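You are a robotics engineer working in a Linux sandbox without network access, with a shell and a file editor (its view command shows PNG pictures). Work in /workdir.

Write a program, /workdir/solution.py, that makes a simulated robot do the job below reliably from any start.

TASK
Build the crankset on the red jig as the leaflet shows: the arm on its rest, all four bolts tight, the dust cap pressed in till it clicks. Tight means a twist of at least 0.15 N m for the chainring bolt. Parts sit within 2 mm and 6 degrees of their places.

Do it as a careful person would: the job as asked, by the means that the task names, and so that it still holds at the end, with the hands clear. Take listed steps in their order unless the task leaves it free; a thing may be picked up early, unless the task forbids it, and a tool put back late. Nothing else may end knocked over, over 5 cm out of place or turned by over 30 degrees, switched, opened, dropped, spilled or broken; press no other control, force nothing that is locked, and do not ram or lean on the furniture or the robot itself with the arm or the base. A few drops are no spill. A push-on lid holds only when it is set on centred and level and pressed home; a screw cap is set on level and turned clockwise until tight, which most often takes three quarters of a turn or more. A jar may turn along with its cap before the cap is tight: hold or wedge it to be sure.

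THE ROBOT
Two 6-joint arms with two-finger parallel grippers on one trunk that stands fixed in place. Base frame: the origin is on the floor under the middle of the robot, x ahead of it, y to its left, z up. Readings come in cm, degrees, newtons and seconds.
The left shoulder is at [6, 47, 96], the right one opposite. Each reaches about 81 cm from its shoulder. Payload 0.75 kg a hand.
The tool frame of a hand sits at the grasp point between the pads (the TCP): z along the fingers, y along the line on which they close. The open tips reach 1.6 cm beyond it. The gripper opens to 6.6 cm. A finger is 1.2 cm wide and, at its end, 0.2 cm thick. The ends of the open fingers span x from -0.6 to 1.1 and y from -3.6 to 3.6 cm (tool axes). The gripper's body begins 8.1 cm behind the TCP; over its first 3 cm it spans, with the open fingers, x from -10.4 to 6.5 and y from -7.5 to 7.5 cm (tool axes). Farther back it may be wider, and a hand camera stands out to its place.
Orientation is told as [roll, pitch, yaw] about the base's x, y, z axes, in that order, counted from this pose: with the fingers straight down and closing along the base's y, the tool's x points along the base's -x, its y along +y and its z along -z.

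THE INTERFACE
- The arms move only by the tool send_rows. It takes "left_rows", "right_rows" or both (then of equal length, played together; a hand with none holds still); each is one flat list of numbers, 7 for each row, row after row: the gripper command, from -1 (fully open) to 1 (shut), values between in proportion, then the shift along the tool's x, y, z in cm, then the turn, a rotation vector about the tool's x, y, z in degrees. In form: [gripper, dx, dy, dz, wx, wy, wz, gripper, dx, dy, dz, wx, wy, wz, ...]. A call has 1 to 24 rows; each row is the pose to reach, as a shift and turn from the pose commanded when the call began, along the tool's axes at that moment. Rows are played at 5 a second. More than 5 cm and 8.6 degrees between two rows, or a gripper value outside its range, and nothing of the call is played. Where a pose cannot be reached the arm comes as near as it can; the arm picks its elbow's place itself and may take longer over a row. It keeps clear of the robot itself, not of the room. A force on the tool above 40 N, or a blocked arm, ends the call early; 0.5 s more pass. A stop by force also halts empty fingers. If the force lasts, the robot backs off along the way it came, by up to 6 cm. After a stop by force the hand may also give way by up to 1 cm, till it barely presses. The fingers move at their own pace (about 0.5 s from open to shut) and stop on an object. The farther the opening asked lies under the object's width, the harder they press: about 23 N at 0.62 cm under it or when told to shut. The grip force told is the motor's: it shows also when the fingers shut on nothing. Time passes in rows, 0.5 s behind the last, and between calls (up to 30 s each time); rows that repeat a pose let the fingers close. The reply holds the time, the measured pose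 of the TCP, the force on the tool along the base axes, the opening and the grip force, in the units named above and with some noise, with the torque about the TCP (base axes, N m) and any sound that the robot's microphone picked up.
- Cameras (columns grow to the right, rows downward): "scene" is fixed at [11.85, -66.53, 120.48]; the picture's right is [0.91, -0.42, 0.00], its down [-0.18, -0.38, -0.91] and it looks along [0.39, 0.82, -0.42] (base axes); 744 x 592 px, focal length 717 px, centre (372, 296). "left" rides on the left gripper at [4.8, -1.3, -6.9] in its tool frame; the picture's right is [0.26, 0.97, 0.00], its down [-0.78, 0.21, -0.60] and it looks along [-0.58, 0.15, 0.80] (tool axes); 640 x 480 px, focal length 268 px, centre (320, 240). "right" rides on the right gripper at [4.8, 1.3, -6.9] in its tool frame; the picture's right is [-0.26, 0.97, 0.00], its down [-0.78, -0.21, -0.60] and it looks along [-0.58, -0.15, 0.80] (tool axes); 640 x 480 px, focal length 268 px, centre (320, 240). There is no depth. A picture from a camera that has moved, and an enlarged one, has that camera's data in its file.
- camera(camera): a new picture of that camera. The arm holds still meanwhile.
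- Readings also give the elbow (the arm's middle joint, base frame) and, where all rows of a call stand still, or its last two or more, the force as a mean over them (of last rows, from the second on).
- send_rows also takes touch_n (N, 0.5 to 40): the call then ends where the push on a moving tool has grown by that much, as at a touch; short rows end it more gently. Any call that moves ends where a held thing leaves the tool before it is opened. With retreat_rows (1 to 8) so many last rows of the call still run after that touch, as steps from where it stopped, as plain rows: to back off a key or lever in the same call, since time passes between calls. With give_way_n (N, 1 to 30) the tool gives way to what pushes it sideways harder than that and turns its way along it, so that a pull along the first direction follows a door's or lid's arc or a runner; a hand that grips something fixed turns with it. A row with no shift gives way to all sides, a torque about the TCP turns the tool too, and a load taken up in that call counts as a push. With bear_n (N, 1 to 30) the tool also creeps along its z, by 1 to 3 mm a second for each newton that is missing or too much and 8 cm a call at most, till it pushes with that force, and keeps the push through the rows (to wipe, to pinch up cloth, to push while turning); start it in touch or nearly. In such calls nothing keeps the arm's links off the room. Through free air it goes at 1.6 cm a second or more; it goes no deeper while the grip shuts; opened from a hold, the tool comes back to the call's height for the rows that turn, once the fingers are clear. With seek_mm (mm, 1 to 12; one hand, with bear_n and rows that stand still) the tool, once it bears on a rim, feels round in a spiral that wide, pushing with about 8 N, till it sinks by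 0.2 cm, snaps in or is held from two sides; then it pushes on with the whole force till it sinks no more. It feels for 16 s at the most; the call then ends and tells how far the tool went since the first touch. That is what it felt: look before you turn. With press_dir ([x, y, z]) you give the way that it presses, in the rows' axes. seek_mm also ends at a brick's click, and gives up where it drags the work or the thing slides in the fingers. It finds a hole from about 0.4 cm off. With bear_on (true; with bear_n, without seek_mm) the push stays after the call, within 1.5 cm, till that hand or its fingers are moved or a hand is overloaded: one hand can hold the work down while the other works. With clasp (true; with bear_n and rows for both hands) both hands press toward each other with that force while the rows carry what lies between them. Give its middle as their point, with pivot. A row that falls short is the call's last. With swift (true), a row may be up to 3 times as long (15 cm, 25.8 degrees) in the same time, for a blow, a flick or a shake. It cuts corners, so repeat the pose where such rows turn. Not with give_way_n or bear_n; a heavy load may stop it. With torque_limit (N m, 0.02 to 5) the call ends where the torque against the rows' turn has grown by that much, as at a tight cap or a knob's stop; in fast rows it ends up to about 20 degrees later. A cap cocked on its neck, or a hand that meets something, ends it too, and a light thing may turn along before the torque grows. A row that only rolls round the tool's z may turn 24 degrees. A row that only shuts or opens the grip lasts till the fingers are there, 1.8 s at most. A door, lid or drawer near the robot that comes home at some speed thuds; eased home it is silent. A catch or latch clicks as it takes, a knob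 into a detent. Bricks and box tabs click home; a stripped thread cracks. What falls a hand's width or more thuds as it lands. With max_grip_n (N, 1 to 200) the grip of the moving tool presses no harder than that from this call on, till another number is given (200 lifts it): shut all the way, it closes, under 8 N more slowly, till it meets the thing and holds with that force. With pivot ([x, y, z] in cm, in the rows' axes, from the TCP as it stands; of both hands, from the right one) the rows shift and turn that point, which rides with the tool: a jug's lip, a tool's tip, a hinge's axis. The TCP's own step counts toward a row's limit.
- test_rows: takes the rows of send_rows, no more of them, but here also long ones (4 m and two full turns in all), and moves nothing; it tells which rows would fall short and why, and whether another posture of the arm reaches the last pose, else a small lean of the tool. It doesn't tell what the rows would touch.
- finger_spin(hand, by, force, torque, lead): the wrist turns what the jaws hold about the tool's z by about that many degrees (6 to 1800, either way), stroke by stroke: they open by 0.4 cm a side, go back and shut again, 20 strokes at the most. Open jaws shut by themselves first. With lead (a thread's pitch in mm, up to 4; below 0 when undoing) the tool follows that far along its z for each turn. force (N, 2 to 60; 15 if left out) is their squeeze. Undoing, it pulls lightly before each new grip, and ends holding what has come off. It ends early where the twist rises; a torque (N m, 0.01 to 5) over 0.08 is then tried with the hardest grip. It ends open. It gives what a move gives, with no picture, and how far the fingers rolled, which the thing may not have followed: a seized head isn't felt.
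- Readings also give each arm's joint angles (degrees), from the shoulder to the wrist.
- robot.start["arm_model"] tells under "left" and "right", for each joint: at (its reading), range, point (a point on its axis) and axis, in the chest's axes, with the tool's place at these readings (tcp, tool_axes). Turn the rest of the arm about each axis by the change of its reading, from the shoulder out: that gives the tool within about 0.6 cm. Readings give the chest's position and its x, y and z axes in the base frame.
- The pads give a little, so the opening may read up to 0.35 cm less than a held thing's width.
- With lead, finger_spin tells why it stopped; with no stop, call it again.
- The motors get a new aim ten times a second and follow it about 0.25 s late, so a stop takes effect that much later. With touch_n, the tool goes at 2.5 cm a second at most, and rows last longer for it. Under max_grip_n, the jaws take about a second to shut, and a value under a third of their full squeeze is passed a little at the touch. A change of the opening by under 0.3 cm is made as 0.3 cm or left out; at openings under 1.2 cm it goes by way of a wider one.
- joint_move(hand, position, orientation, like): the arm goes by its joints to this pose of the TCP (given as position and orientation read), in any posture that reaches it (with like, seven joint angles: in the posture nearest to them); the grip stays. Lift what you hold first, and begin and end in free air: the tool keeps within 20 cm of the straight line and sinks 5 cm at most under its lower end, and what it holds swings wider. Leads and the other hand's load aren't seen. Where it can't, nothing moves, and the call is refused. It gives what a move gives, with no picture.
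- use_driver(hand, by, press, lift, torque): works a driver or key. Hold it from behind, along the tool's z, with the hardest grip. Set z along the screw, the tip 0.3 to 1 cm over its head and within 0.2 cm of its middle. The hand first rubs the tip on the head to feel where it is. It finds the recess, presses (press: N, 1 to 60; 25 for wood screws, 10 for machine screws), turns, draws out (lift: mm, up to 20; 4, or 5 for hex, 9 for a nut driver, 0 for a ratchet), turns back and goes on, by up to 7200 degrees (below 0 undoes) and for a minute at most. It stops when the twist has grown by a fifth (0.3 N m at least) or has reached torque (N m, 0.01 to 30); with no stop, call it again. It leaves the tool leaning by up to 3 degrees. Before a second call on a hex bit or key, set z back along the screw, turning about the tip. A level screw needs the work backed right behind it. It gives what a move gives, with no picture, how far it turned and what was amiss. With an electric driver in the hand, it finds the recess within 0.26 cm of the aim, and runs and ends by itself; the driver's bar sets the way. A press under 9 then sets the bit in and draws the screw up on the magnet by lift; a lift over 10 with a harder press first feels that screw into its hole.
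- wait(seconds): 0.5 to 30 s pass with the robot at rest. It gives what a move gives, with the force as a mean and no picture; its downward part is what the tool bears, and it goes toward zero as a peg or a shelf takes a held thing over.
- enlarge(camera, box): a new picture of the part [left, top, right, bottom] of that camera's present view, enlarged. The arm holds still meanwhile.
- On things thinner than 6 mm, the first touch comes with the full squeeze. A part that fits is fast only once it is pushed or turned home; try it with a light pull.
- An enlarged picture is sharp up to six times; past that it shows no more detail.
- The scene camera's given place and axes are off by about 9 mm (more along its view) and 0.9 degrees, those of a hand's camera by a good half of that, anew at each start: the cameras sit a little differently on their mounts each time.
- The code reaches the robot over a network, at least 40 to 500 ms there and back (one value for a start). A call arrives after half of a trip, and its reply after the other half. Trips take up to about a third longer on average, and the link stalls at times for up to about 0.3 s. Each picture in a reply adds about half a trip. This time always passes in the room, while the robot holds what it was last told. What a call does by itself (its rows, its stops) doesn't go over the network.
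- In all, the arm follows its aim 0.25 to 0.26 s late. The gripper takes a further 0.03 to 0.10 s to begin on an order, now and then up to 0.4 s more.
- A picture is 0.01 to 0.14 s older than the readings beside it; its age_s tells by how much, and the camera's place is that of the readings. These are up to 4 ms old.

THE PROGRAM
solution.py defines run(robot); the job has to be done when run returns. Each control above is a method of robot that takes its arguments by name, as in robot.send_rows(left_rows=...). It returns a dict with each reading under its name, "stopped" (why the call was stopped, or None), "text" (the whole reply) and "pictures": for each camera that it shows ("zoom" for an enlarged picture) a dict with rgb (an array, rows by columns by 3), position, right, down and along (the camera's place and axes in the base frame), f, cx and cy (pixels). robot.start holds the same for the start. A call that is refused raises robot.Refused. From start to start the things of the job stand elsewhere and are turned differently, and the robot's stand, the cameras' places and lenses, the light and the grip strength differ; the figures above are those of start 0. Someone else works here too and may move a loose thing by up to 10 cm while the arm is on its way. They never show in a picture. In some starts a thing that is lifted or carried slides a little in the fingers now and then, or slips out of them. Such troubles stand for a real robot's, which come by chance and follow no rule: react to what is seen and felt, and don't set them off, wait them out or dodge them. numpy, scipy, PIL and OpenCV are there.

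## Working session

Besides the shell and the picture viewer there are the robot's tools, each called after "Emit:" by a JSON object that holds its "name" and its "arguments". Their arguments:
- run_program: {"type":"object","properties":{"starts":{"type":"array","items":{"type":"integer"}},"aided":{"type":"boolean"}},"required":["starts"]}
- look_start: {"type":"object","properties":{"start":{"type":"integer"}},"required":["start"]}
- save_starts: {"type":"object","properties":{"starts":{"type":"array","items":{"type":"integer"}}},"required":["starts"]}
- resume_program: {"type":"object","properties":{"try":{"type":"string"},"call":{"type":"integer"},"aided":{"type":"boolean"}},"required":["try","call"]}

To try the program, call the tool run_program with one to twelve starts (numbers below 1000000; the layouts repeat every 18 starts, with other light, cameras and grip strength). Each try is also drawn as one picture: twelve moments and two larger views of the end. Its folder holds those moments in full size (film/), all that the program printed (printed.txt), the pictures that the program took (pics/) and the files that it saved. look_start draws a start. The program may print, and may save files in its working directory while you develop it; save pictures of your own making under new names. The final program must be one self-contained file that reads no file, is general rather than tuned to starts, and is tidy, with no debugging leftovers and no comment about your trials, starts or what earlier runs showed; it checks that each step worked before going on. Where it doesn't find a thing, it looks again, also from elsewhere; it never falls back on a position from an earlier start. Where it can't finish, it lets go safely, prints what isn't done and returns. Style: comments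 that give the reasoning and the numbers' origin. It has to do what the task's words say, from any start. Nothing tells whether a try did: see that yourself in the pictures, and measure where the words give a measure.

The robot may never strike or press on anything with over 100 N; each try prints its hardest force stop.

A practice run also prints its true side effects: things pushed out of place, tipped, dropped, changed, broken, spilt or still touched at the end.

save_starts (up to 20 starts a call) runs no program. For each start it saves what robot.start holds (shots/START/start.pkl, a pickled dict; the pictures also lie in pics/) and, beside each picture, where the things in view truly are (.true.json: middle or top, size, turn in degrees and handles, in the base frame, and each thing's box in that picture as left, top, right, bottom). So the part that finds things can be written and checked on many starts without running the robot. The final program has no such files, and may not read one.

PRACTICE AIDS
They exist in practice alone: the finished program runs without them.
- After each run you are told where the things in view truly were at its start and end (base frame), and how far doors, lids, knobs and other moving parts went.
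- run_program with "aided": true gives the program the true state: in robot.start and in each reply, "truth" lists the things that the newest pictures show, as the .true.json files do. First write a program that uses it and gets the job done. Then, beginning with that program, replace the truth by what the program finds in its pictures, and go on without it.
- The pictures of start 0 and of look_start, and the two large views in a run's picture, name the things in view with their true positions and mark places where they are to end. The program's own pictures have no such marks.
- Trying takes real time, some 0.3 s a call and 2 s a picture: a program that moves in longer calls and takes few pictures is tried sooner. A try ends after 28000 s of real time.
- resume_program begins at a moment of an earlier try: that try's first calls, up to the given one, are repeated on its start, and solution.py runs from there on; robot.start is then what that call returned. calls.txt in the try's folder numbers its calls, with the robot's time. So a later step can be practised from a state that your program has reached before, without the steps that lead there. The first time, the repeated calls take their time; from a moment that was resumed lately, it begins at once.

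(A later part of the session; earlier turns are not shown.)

```bash
cd /workdir; cat src/g_arm.py src/h_survey.py
```

```text
# ---------------------------------------------------------------------------------------------
# Moving.  Each soft joint stops short of its command by an angle that depends on the way it
# last ran (friction), so commands lead the wanted angle by that much; the leads are learned.
# ---------------------------------------------------------------------------------------------

FULL_STRETCH = 59.0  # of 60.6 from shoulder to wrist; beyond it, friction reads as over 40 N
PLAY = np.array([0.16, 0.96, 0.5, 0.15, 0.18, 0.18])  # half the friction band of each joint
STILL = np.array([0.02, 0.02, 0.03, 0.05, 0.04, 0.1])  # smaller steps are not worth making
FINE_JOINTS = [1, 3, 4, 5]
STIFFNESS = np.array([43, 265, 227, 10.4, 37, 10.4])  # N m a radian, measured under load
TIP = np.array([0.32, 0.0, 1.6])  # midway between the fingers' ends, in the tool frame


class Mishap(Exception):
    """A step went wrong and may be tried again."""


class Unreachable(Mishap):
    """A step cannot be done from where things are."""


class Arm(Model):
    def __init__(self, robot, side):
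        super().__init__(side)
        self.robot = robot
        self.bias, self.opening, self.learned = np.zeros(3), 6.6, np.zeros(6)
        self.heard_click = False
        self.bumps = []  # poses in which the hand has met something that is not in the model
        self.bend = 1  # the wrist is bent down; -1 while it is bent up, for the hex key
        self.table_rise = 0.0  # how much higher than thought this arm has felt the table
        self.take(robot.start)
        self.aim = self.reading
        self.load = self.held = None  # the part in the fingers, and its pose in the tool frame

    def take(self, reply):
        self.reply = reply
        self.heard_click |= any(word in str(reply.get("heard")) for word in ("click", "snap"))
        self.reading = read_pose(reply, self.side)
        self.width = reply[self.side + "_width"]
        self.q = backward(self.shoulder, shift(*self.bias) @ self.reading)

    @property
    def tool(self):
        return self.true_pose(self.q)

    def strain(self, tools, above=3.0):
        """How awkward each pose is; infinite where it, or the pose `above` it, is out of reach.

        A nearly straight arm or wrist is close to a singularity, where it moves inexactly.
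        """
        _, _, elbow, roll, pitch, spin = np.moveaxis(self.joints_for(tools), -1, 0)
        pitch = pitch * self.bend
        out = wrist_of(tools) - self.base
        stretch = np.maximum(norm(out, axis=-1), norm(out + above * UP, axis=-1))
        cost = (((stretch - 54).clip(0) / 3) ** 2 + ((32 - pitch).clip(0) / 10) ** 2
                + (roll / 70) ** 2 + (spin / 110) ** 2)
        for bump in self.bumps:  # within 4 cm and 30 degrees of it
            cost = cost + 4 * ((norm((tools - bump)[..., :3, 3], axis=-1) < 4)
                               & ((tools * bump)[..., :3, :3].sum((-1, -2)) > 2.73))
        return np.where((stretch < FULL_STRETCH - 0.2) & (pitch > 13) & (pitch < 120) & (elbow < 168)
                        & (np.abs(roll) < 85) & (np.abs(spin) < 160), cost, np.inf)

    def bearing(self, point):
        return np.degrees(np.arctan2(point[1] - self.base[1], point[0] - self.base[0]))

    def slack(self, q):
        """The command under which each joint rests amid its friction band: weight pulls it down."""
        reach = norm((wrist_of(forward(self.shoulder, q)) - self.shoulder)[:2])
        return q + self.learned + np.array([0, -0.025 * reach, -0.5, 0, 0.08, 0])

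    def view_from(self, picture):
        """A picture's data tell the hand's pose without the readings' small steady error."""
        view = View(self, picture)
        error = forward(self.shoulder, view.q)[:3, 3] - self.reading[:3, 3] - self.bias
        self.bias = self.bias + (0.15 if self.bias.any() else 1) * error.clip(-0.1, 0.1)
        self.q = view.q
        return view

    def look(self):
        view = self.view_from(self.robot.camera(camera=self.side)["pictures"][self.side])
        self.lens = view.f, view.centre
        return view

    def zoom(self, points, most=6.0):
        """An enlarged picture that just holds these points."""
        f, centre = self.lens
        p = apply(inv(self.tool @ self.mount), np.reshape(points, (-1, 3)))
        u = centre + f * p[:, :2] / np.maximum(p[:, 2:], 1.0)
        size = np.array([640, 480])
        half = size * np.clip((np.ptp(u, axis=0) / size).max(), 1 / most, 1) / 2
        middle = np.clip((u.min(0) + u.max(0)) / 2, half, size - half)
        box = [int(round(x)) for x in (*(middle - half), *(middle + half))]
        return self.view_from(self.robot.enlarge(camera=self.side, box=box)["pictures"]["zoom"])

    def anchor(self, tool=None):
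        """Rows count from a command that is never told; an absolute move makes it known."""
        q = self.slack(self.q if tool is None else self.joints_for(tool))
        aim, mirror = forward(self.shoulder, q), 1 if self.side == "right" else -1
        like = np.insert(q * (mirror, 1, 1, mirror, 1, mirror), 2, 0)  # as the readings count them
        angles = Rotation.from_matrix((aim @ FINGERS_DOWN)[:3, :3]).as_euler("xyz", degrees=True)
        try:
            self.take(self.robot.joint_move(hand=self.side, position=aim[:3, 3].tolist(),
                                            orientation=angles.tolist(), like=like.tolist()))
        except self.robot.Refused as refusal:
            dbg("REFUSED", refusal)  # DEV
            return  # the command as reckoned stays good to some millimetres
        self.aim = aim

    def send(self, aims, openings=None, **options):
        """Play commanded poses, one to a row or more if it is long, in as few calls as can be."""
        rows, longest = [(self.aim, self.opening)], 3 if options.get("swift") else 1
        for aim, opening in zip(aims, openings or [self.opening] * len(aims)):
            last, step = rows[-1][0], to_steps(inv(rows[-1][0]) @ aim)
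            most = 23.5 if norm(step[:5]) < 1e-6 else 8.5  # a mere roll may be faster
            count = int(max(norm(step[:3]) / 4.9, norm(step[3:]) / most) / longest) + 1
            rows += [(last @ from_steps(step * (i + 1) / count), opening) for i in range(count)]
        for first in range(1, len(rows), 24):
            part = rows[first:first + 24]
            numbers = [[np.clip(1 - opening / 3.3, -1, 1), *to_steps(inv(self.aim) @ pose)]
                       for pose, opening in part]
            self.take(self.robot.send_rows(**{self.side + "_rows": np.ravel(numbers).tolist()},
                                           **options))
            self.aim, self.opening = part[-1]
            if self.reply["stopped"]:
                self.aim = forward(self.shoulder, self.slack(self.q))  # it stays where it is
                if "left the tool" not in self.reply["stopped"]:
                    self.bumps.append(self.tool)
                raise Mishap(f"the {self.side} arm stopped: {self.reply['stopped']}")

    def between(self, start, end, pace):
        """Poses from start to end, `pace` cm or 2.4 times as many degrees apart at most."""
        move = end[:3, 3] - start[:3, 3]
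        spin = to_steps(inv(start) @ end)[3:]
        count = max(norm(move) / pace, norm(spin) / min(7.4, 2.4 * pace))
        # The last steps are short, so that the lagging arm cuts no corner and does not overshoot.
        times = np.arange(1, np.ceil(count) + 1) / max(np.ceil(count), 1) if count > 1 else [1.0]
        if norm(move) > 1.5 and pace > 1:
            times = np.r_[times[:-1], 1 - 0.4 / len(times), 1 - 0.12 / len(times), 1]
        poses = [shift(*(t * move)) @ start @ from_steps(np.r_[0, 0, 0, t * spin]) for t in times]
        for i, pose in enumerate(poses):
            out = wrist_of(pose) - self.base
            poses[i] = shift(*(out * min(0, FULL_STRETCH / norm(out) - 1))) @ pose
        return poses

    def route(self, targets, pace, start=None):
        """Long turns are split as the joints go, since the short way round may pass their stops."""
        poses, here = [], self.tool if start is None else start
        for target in targets:
            qa, qb, origin = self.joints_for(here), self.joints_for(target), place_of(here)
            pieces = int(np.abs(qa - qb)[[0, 3, 5]].sum() / 165) + 1
            for share in np.arange(1, pieces) / pieces:
                middle = self.true_pose(qa + share * (qb - qa))
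                middle[:3, 3] = origin + share * (target[:3, 3] - origin)
                poses, here = poses + self.between(here, middle, pace), middle
            poses, here = poses + self.between(here, target, pace), target
        return poses

    def commands(self, poses):
        """Commands that lead each joint by its friction, and the way in which each ran last."""
        aims, turning_point, way = [], self.q.copy(), np.zeros(6)
        for pose in poses:
            q = self.joints_for(pose)
            step = q - turning_point
            runs = (np.abs(step) > STILL) | (step * way > 0)
            way = np.where(runs, np.sign(step), way)
            turning_point = np.where(runs, q, turning_point)
            aims.append(forward(self.shoulder, self.slack(q) + way * PLAY))
        return aims, way

    def go(self, *targets, pace=3.6, opening=None, free=True):
        """Straight lines through the targets.  In free air, what is missed is learned."""
        before, poses = self.q, self.route(targets, pace)
        aims, way = self.commands(poses)
        self.opening = self.opening if opening is None else opening
        self.send(aims)
        if norm(self.miss(poses[-1], TIP) / (3, 3, 3, 12)) > 1:
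            self.aim = forward(self.shoulder, self.slack(self.q))
            raise Mishap(f"the {self.side} hand has not arrived")
        if free:
            wanted = self.joints_for(poses[-1])
            ran = (way != 0) & (np.abs(wanted - before) > 0.3)
            self.learned = self.learned + 0.3 * ran * np.clip(wanted - self.q, -1.5, 1.5)
            self.robot.notes.append(("go", self.side, before, wanted, self.q, way, backward(self.shoulder, self.aim), self.reply["time"], self.load and self.load.kind.name))  # DEV

    def travel(self, blocks, *targets, opening=None):
        """Up, over and down to the first target, just high enough for the hand and its load."""
        balls = hand_balls(max(self.width, opening or 0))
        if self.load:
            bulk = underside(self.load.kind.blocks)
            balls = np.vstack([balls, np.c_[apply(self.held, bulk[:, :3]), bulk[:, 3]]])
        ends = self.tool, targets[0]
        margin = min(1.5, clearance(blocks, balls, ends).max())
        for level in TABLE + np.arange(2, 24, 1.5):
            corners = [raised(end, level - end[2, 3]) if end[2, 3] < level else end for end in ends]
            crossing = corners[:1] + self.route(corners[1:], 1.5, corners[0])
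            if clearance(blocks, balls, crossing).min() >= margin:
                break
        # The arm trails its command and cuts corners, so it goes a little higher on a long way.
        extra = min(1.5, 0.15 * norm(ends[0][:2, 3] - ends[1][:2, 3]))
        corners = [raised(end, level + extra - end[2, 3]) for end in ends if end[2, 3] < level + extra]
        self.go(*corners, *targets, opening=opening)

    def fine_step(self, point, miss):
        """Joint steps that shift `point` (tool frame) and turn the heading by `miss`.

        The waist and the elbow stay put: their long levers make their steps too coarse.
        """
        tool, slopes, step = self.tool, [], np.zeros(6)
        for joint in FINE_JOINTS:
            other = self.true_pose(self.q + 0.01 * np.eye(6)[joint])
            slopes.append(self.miss(other, point, tool) / 0.01)
        step[FINE_JOINTS] = np.linalg.solve(np.array(slopes).T, miss)
        return step

    def miss(self, target, point, tool=None):
        """The shift of `point` and the turn about the upright that lead to the target."""
        tool = self.tool if tool is None else tool
        return np.r_[apply(target, point) - apply(tool, point), to_steps(target @ inv(tool))[5]]

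    def settle(self, target, tolerance):
        """Trim the fingers' ends onto a target; tolerance: (sideways, upright)."""
        tapper, miss = Tapper(self, target, TIP), self.miss(target, TIP)
        for _ in range(4):
            if norm(miss[:2]) < tolerance[0] and abs(miss[2]) < tolerance[1]:
                break
            miss = tapper.tap(0.2, 0.0)
            tapper.deepen(-0.7 * miss[2])
        return miss

    def grip(self, opening, **options):
        self.opening = opening
        self.send([self.aim], **options)

    def roll(self, angle, **options):
        """Turn the last joint alone, clockwise seen from behind."""
        self.send([self.aim @ turn(2, angle * share) for share in (1 / 3, 2 / 3, 1)], **options)

    def relax(self):
        """Stop pressing: command each joint to where it is."""
        self.send([forward(self.shoulder, self.slack(self.q))])

    def bear_down(self, force):
        """Push straight down with the fingers' ends, then let up.

        Each joint is bent by just its share of the force; a command that merely lay deeper would
        push sideways as well.  A friction of up to 8 N fades while the push lasts.
        """
        q, tip = self.q, apply(self.tool, TIP)
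        levers = np.array([(tip - apply(self.true_pose(q + step), TIP))[2]
                           for step in 0.01 * np.eye(6)]) / np.radians(0.01) / 100
        bend = np.degrees(force * levers / STIFFNESS) + PLAY * np.clip(levers / 0.05, -1, 1)
        self.send([forward(self.shoulder, self.slack(q) + share * bend)
                   for share in (0.2, 0.4, 0.55, 0.7, 0.85, 1, 1, 1, 1, 1, 0.6, 0.3, 0)])

    def drag(self, way):
        """Pull something heavy along the table, in short steps, till it has come this far.

        The load bends the soft joints, so what they lag is added to their commands; not so for
        the shoulder, which would only press down or lift.
        """
        start, lead = self.tool, np.zeros(6)
        poses = [shift(*(way * far / norm(way))) @ start for far in np.arange(0.4, norm(way) + 1.5, 0.35)]
        for pose, aim in zip(poses, self.commands(poses)[0]):
            self.send([forward(self.shoulder, backward(self.shoulder, aim) + lead)])
            dbg("   drag", self.miss(pose, TIP), lead, self.reply[self.side + "_contact_force"])  # DEV
            if norm(self.miss(start, TIP)[:2]) > norm(way) - 0.15:
                break
            lead += 0.2 * (self.joints_for(pose) - self.q) * (1, 0, 1, 1, 1, 1)
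        self.relax()

    def viewpoint(self, blocks, point, distance, swing=0.0, lean=0.0):
        """A pose that points at `point`, as near as may be to this distance, swing and lean."""
        wishes = [(distance + back, swing + aside, more) for back in (0, 3, 7, 12)
                  for aside in range(-45, 46, 15) for more in LEANS]
< truncated lines 275-277 >
...5)) ** 2).sum(1)
        cost[clearance(blocks, hand_balls(self.opening), poses) < 1.2] = np.inf
        if not np.isfinite(cost.min()):
            raise Unreachable(f"the {self.side} hand cannot look there")
        return poses[np.argmin(cost)]


def reach_to(point, heading, lean, back=0.0):
    """The tool pose with the fingers' ends at `point`, or `back` short of it."""
    return shift(*point) @ tool_axes(heading, lean) @ shift(*(-TIP - back * UP))


def raised(pose, height):
    return shift(0, 0, height) @ pose


class Tapper:
    """Sets a held part down again and again.  Each move lands some 0.5 mm off at random, more
    than most fits allow, so the mean miss is trimmed away and a lucky tap goes in."""

    def __init__(self, arm, target, point):
        self.arm, self.point, self.target, self.count = arm, point, target, 0
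        self.command = arm.slack(arm.q + arm.fine_step(point, arm.miss(target, point)))
        self.down = arm.fine_step(point, [0, 0, -1, 0])
        self.last = arm.slack(arm.q)

    def aim_at(self, target):
        self.command = self.command + self.arm.fine_step(
            self.point, self.arm.miss(target, self.point, self.target))
        self.target = target

    def level(self, depth, way, command=None):
        command = self.command if command is None else command
        return command + depth * self.down + way * PLAY[1] * np.eye(6)[1]

    def deepen(self, depth):
        self.command = self.command + depth * self.down

    def play(self, commands):
        self.arm.send([forward(self.arm.shoulder, c) for c in commands])
        return self.arm.miss(self.target, self.point)

    def land(self):
        """Come down onto a surface near the target, with some 3 N, and let up at once.

        The last of the way is the shoulder's alone, so that a stopped hand does not creep.
        """
        sink = np.degrees(1 / norm((self.target[:3, 3] - self.arm.base)[:2])) * np.eye(6)[1]
        rows = [self.level(-0.4, 1) + depth * sink for depth in (0, 0.3, 0.55, 0.8, 0.8)]
        return self.play([self.level(-0.8, 1)] + rows + [self.level(-0.4, 0) + 0.4 * sink])

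    def tap(self, lift, press):
        """Up by `lift`, over, and down till `press` under the target; gives what is missing."""
        rows = [self.level(-lift, -1, self.last)] * (self.count > 0) + [self.level(-lift, -1)]
        miss = self.play(rows + [self.level(depth, 1) for depth in (-lift / 2, min(press, 0.05), press)])
        self.last, self.count = self.command, self.count + 1
        gain = max(0.35, 0.9 / self.count)
        self.command = self.command + self.arm.fine_step(self.point, miss * (gain, gain, 0, gain))
        dbg("     tap", turn(2, -self.arm.q[0])[:3, :3] @ miss[:3] * 10, miss[3])  # DEV
        return miss

    def feel(self, press):
        """Tap till two taps end equally deep, so on a surface; gives its depth under the target."""
        total = 0.0
        for i in range(5):
            depth = self.tap(0.3, press)[2]
            self.aim_at(raised(self.target, -depth))
            total += depth
            if i and abs(depth) < 0.08:
                break
        return total


# ---------------------------------------------------------------------------------------------
# Finding the jig, the boards and the parts.
# ---------------------------------------------------------------------------------------------

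# Views for calibration, in the slab's frame: (point, distance, swing, lean).  They turn each
# wrist joint well both ways.
JIG_SIGHTS = (((5, 0, 1), 16, 0, 8), ((1, 0, 4), 7, 45, 0), ((1, 0, 4), 7, -45, 0),
              ((0, 0, 4), 6, 0, 25))
BOARD_SIGHTS = (((0, 0, 2), 22, -25, 10), ((-9, -3, 2), 12, 20, 0), ((6, -5, 2), 14, -45, 0),
                ((-4, -4, 2), 13, -20, 28))
TABLE_GRID = np.stack(np.meshgrid(np.arange(15.0, 85), np.arange(-65.0, 75), TABLE), -1)[:, :, 0]
LEVEL_HAND = reach_to(np.array([48.0, -50.0, TABLE + 30]), -4, 85)  # room to turn the wrist up
GOOD_SHARE = 0.5  # a part in plain view shows 0.7 to 0.95 of its edges, anything else under 0.4


def specks(view, blocks):
    """Pixels of small things on the table or the boards, the most striking first.

    On a top view of the picture, a small thing has edges in all directions, unlike a board's rim
    or a shadow; the weaker direction is its score.  What the blocks hide is left out.
    """
    hidden = finger_cover(view)
    for points in map(corners_of, blocks):
        if apply(inv(view.camera), points)[:, 2].min() > 1:
            outline = cv2.convexHull(view.pixels(points).clip(-9999, 9999).astype(np.int32))
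            cv2.fillConvexPoly(hidden, outline, 1)
    eye, line = view.camera[:3, 3], np.arange(-36, 36, 0.15)
    grid = np.stack(np.meshgrid(line + eye[0], line + eye[1], TABLE + 1), -1)[:, :, 0]
    u = view.pixels(grid)
    clear = 1 - cv2.dilate(hidden, np.ones((5, 5), np.uint8)).astype(np.float32)
    seen = ((sample(clear, u, cv2.BORDER_CONSTANT) > 0.99) & ((grid - eye) @ view.camera[:3, 2] > 3)
            & (norm(grid - eye, axis=-1) < 1.8 * (eye[2] - TABLE))).astype(np.float32)
    top = sample(view.image, u)
    top /= cv2.GaussianBlur(top.mean(2) + 0.05, (0, 0), 10)[..., None]
    gx, gy = (cv2.Sobel(top, -1, *k, scale=1 / 8) * cv2.erode(seen, None)[..., None]
              for k in ((1, 0), (0, 1)))
    xx, xy, yy = (cv2.GaussianBlur(a.sum(2), (0, 0), 3.5) for a in (gx * gx, gx * gy, gy * gy))
    score = np.sqrt(np.maximum((xx + yy) / 2 - np.hypot((xx - yy) / 2, xy), 0))
    score += 0.2 * cv2.GaussianBlur(sample(is_orange(view).astype(np.float32), u) * seen, (0, 0), 6)
    peaks = (score == cv2.dilate(score, np.ones((15, 15), np.uint8))) & (seen > 0) & (score > 0.04)
    return u[peaks][np.argsort(-score[peaks])]


def on_a_top(view, point):
    """Whether table, wood or jig show round a point.  Joints in the floor can pass for a part."""
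    tops = (is_green(view) > 0) | (woodness(view) > 0) | (redness(view) > 0)
    around = view.pixels(point + polar(1.7, np.arange(0, 360, 10)))
    return sample(tops.astype(np.float32), around).mean() > 0.55


def match(view, kind, guess, radius):
    """The best fit of a part that lies about level within `radius` of a guess, turned any way."""
    if kind.small:
        yaws, spread = np.arange(0, kind.period, 20), [0.08, 0.08, 0.07, 0.1, 0.1 + kind.tilts[-1] / 3, 8]
    else:
        yaws, spread = np.arange(0, kind.period, 4), [0.2, 0.2, 0.2, 0.5, 1.5, 2]
    spread[5] *= 0.001 if kind.round else 1
    level, keep = flat(*guess[:3, 3], yaw_of(guess)), 5 if kind.period == 360 else 3
    fits = [find(view, kind.shape, pose @ turn(1, tilt), spread) for tilt in kind.tilts
            for pose in scan(view, about(kind.shape, turn(1, -tilt)), level, radius, yaws, keep)]
    if kind is not kind.upright:
        for found in fits:
            found.share = shaded_share(view, kind.shape, found.pose)
    return max(fits, key=lambda found: found.share)


class Part:
    def __init__(self, kind, pose):
        self.kind, self.pose, self.lost, self.fitted = kind, pose, False, False


class Finder:
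    """The two arms, and what is known of the room."""

    def __init__(self, robot):
        self.robot = robot
        self.left, self.right = self.arms = Arm(robot, "left"), Arm(robot, "right")
        self.slabs, self.fixtures, self.furniture, self.parts = TABLE_BLOCK, np.zeros((0, 8)), {}, []
        self.bare = np.zeros(TABLE_GRID.shape[:2], np.uint8)
        self.overlooked = []  # parts that a plan takes to be out of the way

    def furnish(self, name, pose, blocks):
        """Enter the jig or a board, or move it."""
        self.furniture[name] = placed(pose, blocks)
        self.slabs = np.vstack([TABLE_BLOCK] + [group[:1] for group in self.furniture.values()])
        self.fixtures = np.vstack([group[1:] for group in self.furniture.values()])

    def things(self, without=None):
        """The blocks of all that stands on the slabs, but for parts in hand and one more."""
        skip = (without, self.left.load, self.right.load, *self.overlooked)
        return np.vstack([self.fixtures] + [placed(p.pose, p.kind.blocks) for p in self.parts
                                            if p not in skip and not p.lost])

    def room(self, without=None):
        return np.vstack([self.slabs, ROBOT_BLOCKS, self.things(without)])

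    def ground(self, point):
        return max(slab[7] for slab in self.slabs if within(slab, point)[0] or slab[7] == TABLE)

    def park(self, arm):
        """Fold an arm away before its own shoulder, out of the other's reach."""
        home = reach_to(np.array([29.0, 1.06 * arm.shoulder[1], TABLE + 22]), 0, 0)
        if arm.bend < 0:
            arm.go(raised(arm.tool, 5), LEVEL_HAND)
            arm.bend = 1
            arm.anchor(home)
        if norm(arm.tool[:3, 3] - home[:3, 3]) > 3:
            arm.travel(self.room(), home)

    def use(self, arm):
        self.park(self.right if arm is self.left else self.left)

    def look_from(self, arm, point, distance, swing=0.0):
        """The camera sees a wide band across the point that the fingers aim at, 14 cm deep."""
        self.use(arm)
        arm.opening = 6.6
        arm.travel(self.room(), arm.viewpoint(self.room(), point, distance, swing))
        return arm.look()

    def learn_arm(self, arm, colour, shape, corners, top, blocks, sights):
        """Calibrate an arm on a slab; gives the slab's pose."""
        view = arm.view_from(self.robot.start["pictures"][arm.side])
        arm.lens = view.f, view.centre
        fingers = seat_camera(view)
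        balance_colours(view)
        for station in (None, (38, 0.3), (38, 0.7), (38, 0.0), (48, 0.4)):
            arm.set_offsets(np.zeros(6))
            if station:
                view = self.look_from(arm, (station[0], station[1] * arm.shoulder[1], TABLE), 28)
            pose, fits = slab_guess(view, colour, corners, top), []
            if pose is None:
                continue
            for sight, loose in zip((None,) + sights, [(4, 2.5), (1.5, 1)] + [(0.5, 0.4)] * 3):
                if sight:
                    room = np.vstack([self.room(), placed(pose, blocks)])
                    arm.travel(room, arm.viewpoint(room, apply(pose, sight[0]), *sight[1:]))
                    view = arm.look()
                fits.append(find_slab(view, colour, shape, corners, top, pose, *loose))
                if fits[-1].share < 0.15:
                    break
                pose, misses = calibrate(arm, fingers, fits, pose)
            else:
                dbg(arm.side, arm.offsets, pose[:3, 3], round(yaw_of(pose), 1), np.array(misses), np.array([f.share for f in fits]))  # DEV
                if np.median(misses) < 1.0:  # pixels
                    arm.set_level(TABLE - pose[2, 3])
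                    return flat(*pose[:2, 3], TABLE, yaw_of(pose))
        raise Mishap(f"the {arm.side} hand's camera finds no board to go by")

    def sight(self, arm, part, radius):
        """Fit a part that is within `radius` of where it is thought to be."""
        kind, guess = part.kind, part.pose
        if kind.small:
            view = arm.zoom(ball(apply(guess, kind.middle), kind.size + radius))
            found = match(view, kind, guess, radius)
        else:
            view = arm.look()
            found = find(view, kind.shape, guess, (radius / 2, radius / 2, 0.15, 0.5, 1.5, 3 * radius),
                         count=900)
        show("sight", view, (kind.shape, found.pose))  # DEV
        dbg("  sight", kind.name, found.share, to_steps(inv(guess) @ found.pose))  # DEV
        return found

    def map_table(self, view):
        green = sample(is_green(view) & (1 - finger_cover(view)), view.pixels(TABLE_GRID),
                       cv2.BORDER_CONSTANT)
        self.bare |= green & (norm(TABLE_GRID - view.camera[:3, 3], axis=-1) < 50)

    def small_parts(self, view, kinds, zone):
        """Enlarge the specks in a zone, any at its middle first; yields new parts of these kinds."""
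        pixels = specks(view, self.things())
        pixels = pixels[within(zone, view.on_level(pixels, TABLE + 1))][:7]
        for pixel in sorted(pixels, key=lambda p: norm(view.on_level(p, TABLE + 1)[:2] - zone[:2]) > 3):
            # The speck may lie on any slab that its ray meets.
            places = [(*view.on_level(pixel, z + 0.6)[:2], z) for z in np.unique(self.slabs[:, 7])]
            places = [p for p in places if abs(self.ground(p) - p[2]) < 0.01] or places
            if clearance(self.things(), np.array([(0, 0, 0.6, 0)]), shift(*places[0])) < 0.3:
                continue
            zoom = view.arm.zoom(np.vstack([ball(p + 0.6 * UP, 2.3) for p in places]))
            found, form = max(((match(zoom, form, shift(*p), 1.0), form) for p in places
                               for kind in kinds for form in kind.forms), key=lambda x: x[0].share)
            show("speck", zoom, (form.shape, found.pose))  # DEV
            dbg("  speck", form.name, form is form.upright, found.share, found.seen, found.pose[:3, 3])  # DEV
            if found.share > GOOD_SHARE and found.seen > 40 and on_a_top(zoom, found.pose[:3, 3]):
                x, y, z = found.pose[:3, 3]
                level = min(places, key=lambda p: abs(p[2] - z))[2]
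                yield Part(form, flat(x, y, level, yaw_of(found.pose)))

    def large_part(self, view, kind, guess, radius):
        """A ring or the crank near a guess: on its stand, or else on a board or the table."""
        for z in (guess[2, 3], TABLE + BOARD_TOP, TABLE):
            found = match(view, kind, raised(guess, z - guess[2, 3]), radius)
            show("large", view, (kind.shape, found.pose))  # DEV
            dbg("  large", kind.name, found.share, found.seen, found.pose[:3, 3], yaw_of(found.pose))  # DEV
            if found.share > GOOD_SHARE and found.seen > 100:
                return Part(kind, found.pose)
        return None

    def search(self, part, radius=13.0):
        """Look for a part from ever other sides, about where it last was."""
        kind, last = part.kind.upright, apply(part.pose, part.kind.middle) * (1, 1, 0) + TABLE * UP
        arms = sorted(self.arms, key=lambda arm: norm(last - arm.base))
        for back, swing in ((2, 0), (-7, 0), (11, 0), (2, 45), (2, -45)):
            for arm in [arm for arm in arms if norm(last - arm.base) < 80]:
                try:
                    view = self.look_from(arm, last - polar(back, arm.bearing(last) + swing), 18, swing)
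                except Unreachable:
                    continue
                if kind.small:
                    found = next(self.small_parts(view, [kind], pillar(*last[:2], radius, 0, 0)), None)
                else:
                    found = self.large_part(view, kind, part.pose, radius)
                if found:
                    part.kind, part.pose, part.lost = found.kind, found.pose, False
                    return
        raise Unreachable(f"the {kind.name} is nowhere to be seen")
```

```bash
cd /workdir; cat src/i_handle.py
```

```text
# ---------------------------------------------------------------------------------------------
# Handling parts: choosing a grasp, taking a part, and setting it down.
# ---------------------------------------------------------------------------------------------

GAP = 1.2  # the fingers open this much wider than the part
PADS = shift(0.32, 0, 1.2)  # where the pads bear, in the tool frame
DETOUR = 2.5  # what setting a part down on the way costs, next to the grasps' awkwardness


def transfers(kind, here, there):
    """The cost of each grasp from here to there, for each turn that leaves the part the same."""
    steps = range(0, len(HEADINGS), kind.period // HEADING_STEP)
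    return here[..., None, :, :] + np.stack([np.roll(there, -k, -2) for k in steps], -3)


def cheapest(kind, here, there):
    return transfers(kind, here, there).min((-3, -2, -1))


class Handler(Finder):
    def grasp_costs(self, arm, part, poses, gap=GAP):
        """What each of a part's grasps costs, with the part at this pose or at each of these."""
        kind = part.kind
        tools = poses[..., None, None, :, :] @ kind.grasps[kind.taken]
        cost = arm.strain(tools) + (LEANS / 30) ** 2
        ok = np.isfinite(cost)
        if ok.any():
            room, balls = self.room(part), hand_balls(kind.width + gap)
            ends = balls[:, 2] > 0
            body = clearance(room, balls[~ends], tools[ok])
            clear = np.minimum(body, clearance(room, balls[ends], tools[ok]) + 0.1) > 0
            cost[ok] += np.where(clear, 2 * (1 - body).clip(0) ** 2, np.inf)
        table = np.full(poses.shape[:-2] + kind.grasps.shape[:2], np.inf)
        table[..., kind.taken, :] = cost
        return table

    def plan(self, arm, part, goal):
        """The best grasp for a transfer, and the goal turned as that grasp needs it."""
        kind = part.kind
        total = transfers(kind, *(self.grasp_costs(arm, part, pose) for pose in (part.pose, goal)))
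        k, i, j = np.unravel_index(np.argmin(total), total.shape)
        if not np.isfinite(total[k, i, j]):
            raise Mishap(f"the {kind.name} cannot be reached")
        dbg("  plan", arm.side, total[k, i, j], "lean", LEANS[j])  # DEV
        return kind.grasps[i, j], goal @ turn(2, k * kind.period)

    def spots(self, part, arms, reserved=np.zeros((0, 8))):
        """Poses on bare table that suit these arms, and what their want of room costs.

        The crank may jut out over the table's front edge, as long as its feet are on the table.
        """
        kind, known = part.kind, self.bare.copy()
        for slab in self.slabs[1:]:
            known |= within(slab, TABLE_GRID).reshape(known.shape)
        known = cv2.morphologyEx(known, cv2.MORPH_CLOSE, np.ones((5, 5), np.uint8))
        rim = cv2.distanceTransform(np.pad(known, 1), cv2.DIST_L2, 5)[1:-1, 1:-1]
        vacant = (known | (known.cumsum(1) == 0)).astype(np.float32)
        step = 2 if kind.small else 1
        places = TABLE_GRID[::step, ::step][(rim * self.bare)[::step, ::step] > 2.5]
        far = np.max([np.abs(norm((places - arm.base)[:, :2], axis=1) - 45) for arm in arms], 0)
        yaws = np.arange(0, 360, 5 + 10 * kind.small) if kind.period == 360 else [0]
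        nearest = np.argsort(far)[:400]
        if not len(nearest):
            raise Unreachable("no bare place on the table has been seen")
        poses = (from_steps(np.pad(places[nearest], ((0, 0), (0, 3))))[:, None]
                 @ np.array([turn(2, yaw) @ shift(-kind.grip_x) for yaw in yaws])).reshape(-1, 4, 4)
        far, outline = np.repeat(far[nearest], len(yaws)), underside(kind.blocks) + (0, 0, 0.8, 0)

        def least(chart, points, at):
            cells = points[:, :2] @ at[:, :2, :2].transpose(0, 2, 1) + at[:, None, :2, 3]
            return sample(chart, cells - TABLE_GRID[0, 0, :2], cv2.BORDER_CONSTANT).min(1)

        room = np.vstack([self.room(part)[1:], reserved])
        free = least(rim, CRANK_FEET if kind is CRANK else outline, poses) - 0.7
        for points in (outline[::13], outline):  # a few points weed out most poses cheaply
            ok = free > 0.7
            if ok.any():
                free[ok] = np.minimum.reduce([free[ok], 9 * least(vacant, points, poses[ok]),
                                              clearance(room, points, poses[ok])])
        cost = np.where(free > 0.7, 0.3 * (3.5 - free).clip(0) ** 2, np.inf)
        best = np.argsort(far + 2 * cost)[:1400 // kind.taken.sum()]
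        return poses[best], cost[best]

    def best_move(self, part, spots, cost):
        """The cheapest way to put a part on one of these spots: its cost, the arm and the spot."""
        totals = np.array([cost + cheapest(part.kind, self.grasp_costs(arm, part, part.pose),
                                           self.grasp_costs(arm, part, spots)) for arm in self.arms])
        k, i = np.unravel_index(np.argmin(totals), totals.shape)
        return totals[k, i], self.arms[k], spots[i]

    def best_way(self, part, goal):
        """Only the left arm reaches the jig.  Where it cannot well take the part there in one
        grasp, either arm first moves the part to a better spot; else the spot given is None."""
        kind, left = part.kind, self.left
        there = self.grasp_costs(left, part, goal)
        direct = cheapest(kind, self.grasp_costs(left, part, part.pose), there), left, None
        if direct[0] < there.min() + DETOUR + 1:
            return direct
        spots, cost = self.spots(part, self.arms)
        onward = cost + cheapest(kind, self.grasp_costs(left, part, spots), there) + DETOUR
        return min(direct, self.best_move(part, spots, onward), key=lambda way: way[0])

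    def strewn(self):
        """The small parts that lie on the table itself."""
        return [part for part in self.parts
                if part.kind.small and not part.lost and part.pose[2, 3] < TABLE + 0.5]

    def clear_away(self, blocks, margin):
        """Move the small parts that lie within `margin` of these blocks."""
        reserved = blocks + (0, 0, 0, 0, 0, margin, -1, 1)
        for part in self.strewn():
            if clearance(reserved, underside(part.kind.blocks), part.pose) < 0:
                cost, arm, spot = self.best_move(part, *self.spots(part, self.arms, reserved))
                dbg("  clear", part.kind.name, cost, arm.side, spot[:3, 3])  # DEV
                if np.isfinite(cost):
                    self.move(arm, part, spot)

    def bring_in_reach(self, part, goal):
        cost, arm, spot = self.best_way(part, goal)
        if cost > 3 * DETOUR and not part.kind.small:
            self.overlooked = self.strewn()  # there is little bare table that both arms reach
            try:
                freer, _, place = self.best_way(part, goal)
            finally:
                self.overlooked = []
            if freer < cost - DETOUR:
                self.clear_away(placed(place, part.kind.blocks), 2.5)
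                cost, arm, spot = self.best_way(part, goal)
        dbg("  way", cost, arm.side, spot is not None and (spot[:3, 3], yaw_of(spot)))  # DEV
        if not np.isfinite(cost):
            raise Unreachable(f"the {part.kind.name} cannot be brought to its place")
        if spot is not None:
            self.move(arm, part, spot)

    def stand_up(self, part):
        """A lying part is taken leaning to one side and put down leaning to the other.  Where the
        hand cannot lean that way, it first lays the part down in a better direction."""
        kind, options = part.kind, []
        for arm in self.arms:
            spots, cost = self.spots(part, [arm])
            here, laid = (self.grasp_costs(arm, part, poses) for poses in (part.pose, spots))
            stood = spots[:, None] @ kind.stood
            there = (self.grasp_costs(arm, part, stood) + cost[:, None, None, None]
                     + 3 * np.linspace(0, 1, len(kind.stood))[:, None, None] ** 2)
            direct = cheapest(kind, here, there)
            i, j = np.unravel_index(np.argmin(direct), direct.shape)
            options.append((direct[i, j], arm, stood[i, j], spots[i]))
            turned = cheapest(kind, here, laid) + cheapest(kind, laid, there.min((0, 1))) + cost
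            options.append((turned.min() + DETOUR, arm, spots[np.argmin(turned)], None))
        cost, arm, goal, standing = min(options, key=lambda option: option[0])
        dbg("  stand up", [round(o[0], 1) for o in options], goal[:3, 3])  # DEV
        if not np.isfinite(cost):
            raise Unreachable(f"the lying {kind.name} cannot be stood up")
        self.move(arm, part, goal)
        if standing is not None:
            part.kind, part.pose = kind.upright, standing

    def move(self, arm, part, goal):
        self.set_down(arm, self.pick(arm, part, goal))

    def fetch(self, part, goal):
        """Get a part into the left hand, wherever and however it lies; gives the goal as pick does."""
        if part.lost:
            self.search(part)
        for _ in range(3):
            if part.kind is not part.kind.upright:
                self.stand_up(part)
        if part.kind is not part.kind.upright:
            raise Mishap(f"the {part.kind.name} still lies on its side")
        self.bring_in_reach(part, goal)
        return self.pick(self.left, part, goal)

    def look_at_load(self, arm, view):
        """Fit the part in the fingers; it may have slid along the pads and swung between them."""
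        kind, pads = arm.load.kind, inv(arm.held) @ PADS
        spin, best = 0.01 if kind.round else 1.0, None
        for slide, swing in ((0.1, 2), (0.4, 9)):
            rock = 7 if kind is SPACER else 0.3 + 0.3 * swing  # a spacer is held along two lines
            found = find(view, about(kind.shape, pads), view.tool @ PADS,
                         (slide, 0.03 + 0.2 * slide, slide, rock, swing, spin), count=400 + 100 * swing)
            dbg("  load", found.share, to_steps(inv(view.tool @ PADS) @ found.pose))  # DEV
            if best is None or found.share > best.share + 0.08:
                best = found
            if best.share > 0.65:
                break
        arm.held = inv(view.tool) @ best.pose @ inv(pads)
        show("load", view, (kind.shape, view.tool @ arm.held))  # DEV

    def holds(self, arm, kind):
        """The pads give a little, and a bolt's head has flats."""
        return -0.45 < arm.width - kind.width < 0.25

    def pick(self, arm, part, goal):
        """Take a part so that it can be set at `goal`; gives the goal as the grasp needs it turned."""
        kind = part.kind
        self.use(arm)
        grasp, _ = self.plan(arm, part, goal)
        arm.travel(self.room(), raised(part.pose @ grasp, 3.5), opening=kind.width + GAP)
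        found = self.sight(arm, part, 1.2)
        if found.share < GOOD_SHARE:
            part.lost = True
            raise Mishap(f"the {kind.name} is not where it was")
        part.pose = raised(found.pose, part.pose[2, 3] - found.pose[2, 3])
        grasp, goal = self.plan(arm, part, goal)
        target = found.pose @ grasp
        arm.go(raised(target, 3.0), raised(target, 1.5), target, pace=2.5)
        miss = arm.settle(target, (0.2, kind.depth_tolerance))
        arm.grip(0)
        dbg("  gripped", miss, "width", arm.width, arm.reply[arm.side + "_grip_force"])  # DEV
        if not self.holds(arm, kind):
            raise Mishap(f"the {kind.name} is not in the fingers")
        held = inv(arm.tool) @ found.pose
        arm.load, arm.held = part, shift(0, (inv(grasp) - held)[1, 3], 0) @ held
        arm.go(raised(target, 1.0), raised(target, 2.2), pace=1.2, free=False)
        return goal

    def let_go(self, arm):
        """Open the fingers and rise clear."""
        part, start = arm.load, arm.tool
        part.pose, arm.load = start @ arm.held, None
        arm.grip(part.kind.width + GAP)
        arm.go(raised(start, 1.2), raised(start, 3.0), pace=1.5, free=False)

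    def view_of_load(self, arm, *more):
        """A picture of the part in the fingers and of these points, as large as they allow."""
        kind = arm.load.kind
        if not self.holds(arm, kind):
            raise Mishap(f"the {kind.name} has slipped from the fingers")
        if not kind.small:
            return arm.look()
        middle = apply(arm.tool @ arm.held, kind.middle)
        return arm.zoom(np.vstack([ball(middle, kind.size + 0.3), *more]))

    def set_down(self, arm, goal):
        """Put the part in the fingers on the table."""
        part = arm.load
        arm.travel(self.room(), raised(goal @ inv(arm.held), 1.5 + arm.table_rise))
        self.look_at_load(arm, self.view_of_load(arm))
        if part.kind.upright is BOLT and tilt_of(arm.tool @ arm.held @ inv(goal)) > 2:  # it topples at 14
            arm.go(raised(goal @ inv(arm.held), 1.2 + arm.table_rise), pace=1.0)
        tapper = Tapper(arm, raised(goal @ inv(arm.held), arm.table_rise), arm.held[:3, 3])
        for _ in range(4):
            depth = tapper.land()[2]
            dbg("  down", depth, arm.table_rise, arm.reply[arm.side + "_contact_force"])  # DEV
            if depth < 0.2:
                break
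            tapper.aim_at(raised(tapper.target, -depth))  # it has met nothing yet
        if part.kind.small and part.kind is part.kind.upright:
            arm.table_rise = np.clip((arm.tool @ arm.held - goal)[2, 3], -0.5, 0.6)
        self.let_go(arm)
        part.pose = flat(*part.pose[:2, 3], goal[2, 3], yaw_of(part.pose))

    def insert(self, arm, goal, entry, landmark, place, aside=(0, 0, 0), ledge=None):
        """Bring the part in the fingers into a close fit that begins `entry` over its seat `goal`.

        The part and a landmark (a shape at `place`) are measured in one picture, taken with the
        part a little `aside` where it would hide the landmark.  Pictures tell heights only within
        2 mm; where that will not do, the part first feels a `ledge`, a point told from the fit's
        mouth.  Gives the Tapper that got it in.
        """
        kind, seat = arm.load.kind, goal
        for attempt, short in enumerate((0.04, 0.08, 0.0, 0.04, 0.12, -0.04)):
            hover = shift(*aside) @ raised(seat, entry + 1.0) @ inv(arm.held)
            if attempt:
                arm.go(raised(arm.tool, 1.0), hover, pace=1.0, free=False)
            else:
                arm.travel(self.room(), raised(hover, 1.5), hover)
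            view = self.view_of_load(arm, ball(raised(seat, entry)[:3, 3], kind.size + 0.4))
            self.look_at_load(arm, view)
            found = find(view, landmark, place, (0.08, 0.08, 0.05, 0.1, 0.1, 0.3))
            show("mark", view, (kind.shape, view.tool @ arm.held), (landmark, found.pose))  # DEV
            dbg("  mark", found.share, to_steps(inv(place) @ found.pose), "tilt", tilt_of(view.tool @ arm.held))  # DEV
            if found.share < 0.17:  # the part hides much of it: 0.3 and more is usual
                raise Mishap(f"the place for the {kind.name} is not where it was")
            seat = flat(*found.pose[:3, 3], yaw_of(found.pose)) @ inv(place) @ goal
            # Under load the hand creeps outward, so the aim is a little short, and it is varied.
            mouth = shift(*polar(-short, arm.q[0], entry)) @ seat
            if kind.round:
                mouth = flat(*mouth[:3, 3], yaw_of(arm.tool @ arm.held))
            if any(aside) or tilt_of(arm.tool @ arm.held) > 1:
                arm.go(raised(mouth, 0.8) @ inv(arm.held), pace=1.0)
            tapper = Tapper(arm, mouth @ inv(arm.held), arm.held[:3, 3])
            if ledge is not None:
                tapper.aim_at(shift(*ledge) @ tapper.target)
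                felt = tapper.feel(0.35)
                dbg("  ledge", felt)  # DEV
                tapper.aim_at(shift(*-ledge) @ tapper.target)
            for _ in range(5):
                depth = tapper.tap(0.3, 0.4)[2]
                if depth > 0.15:
                    return tapper
                if depth < -0.12:  # it has not come down yet
                    tapper.deepen(-depth)
        raise Mishap(f"the {kind.name} does not go in")
```

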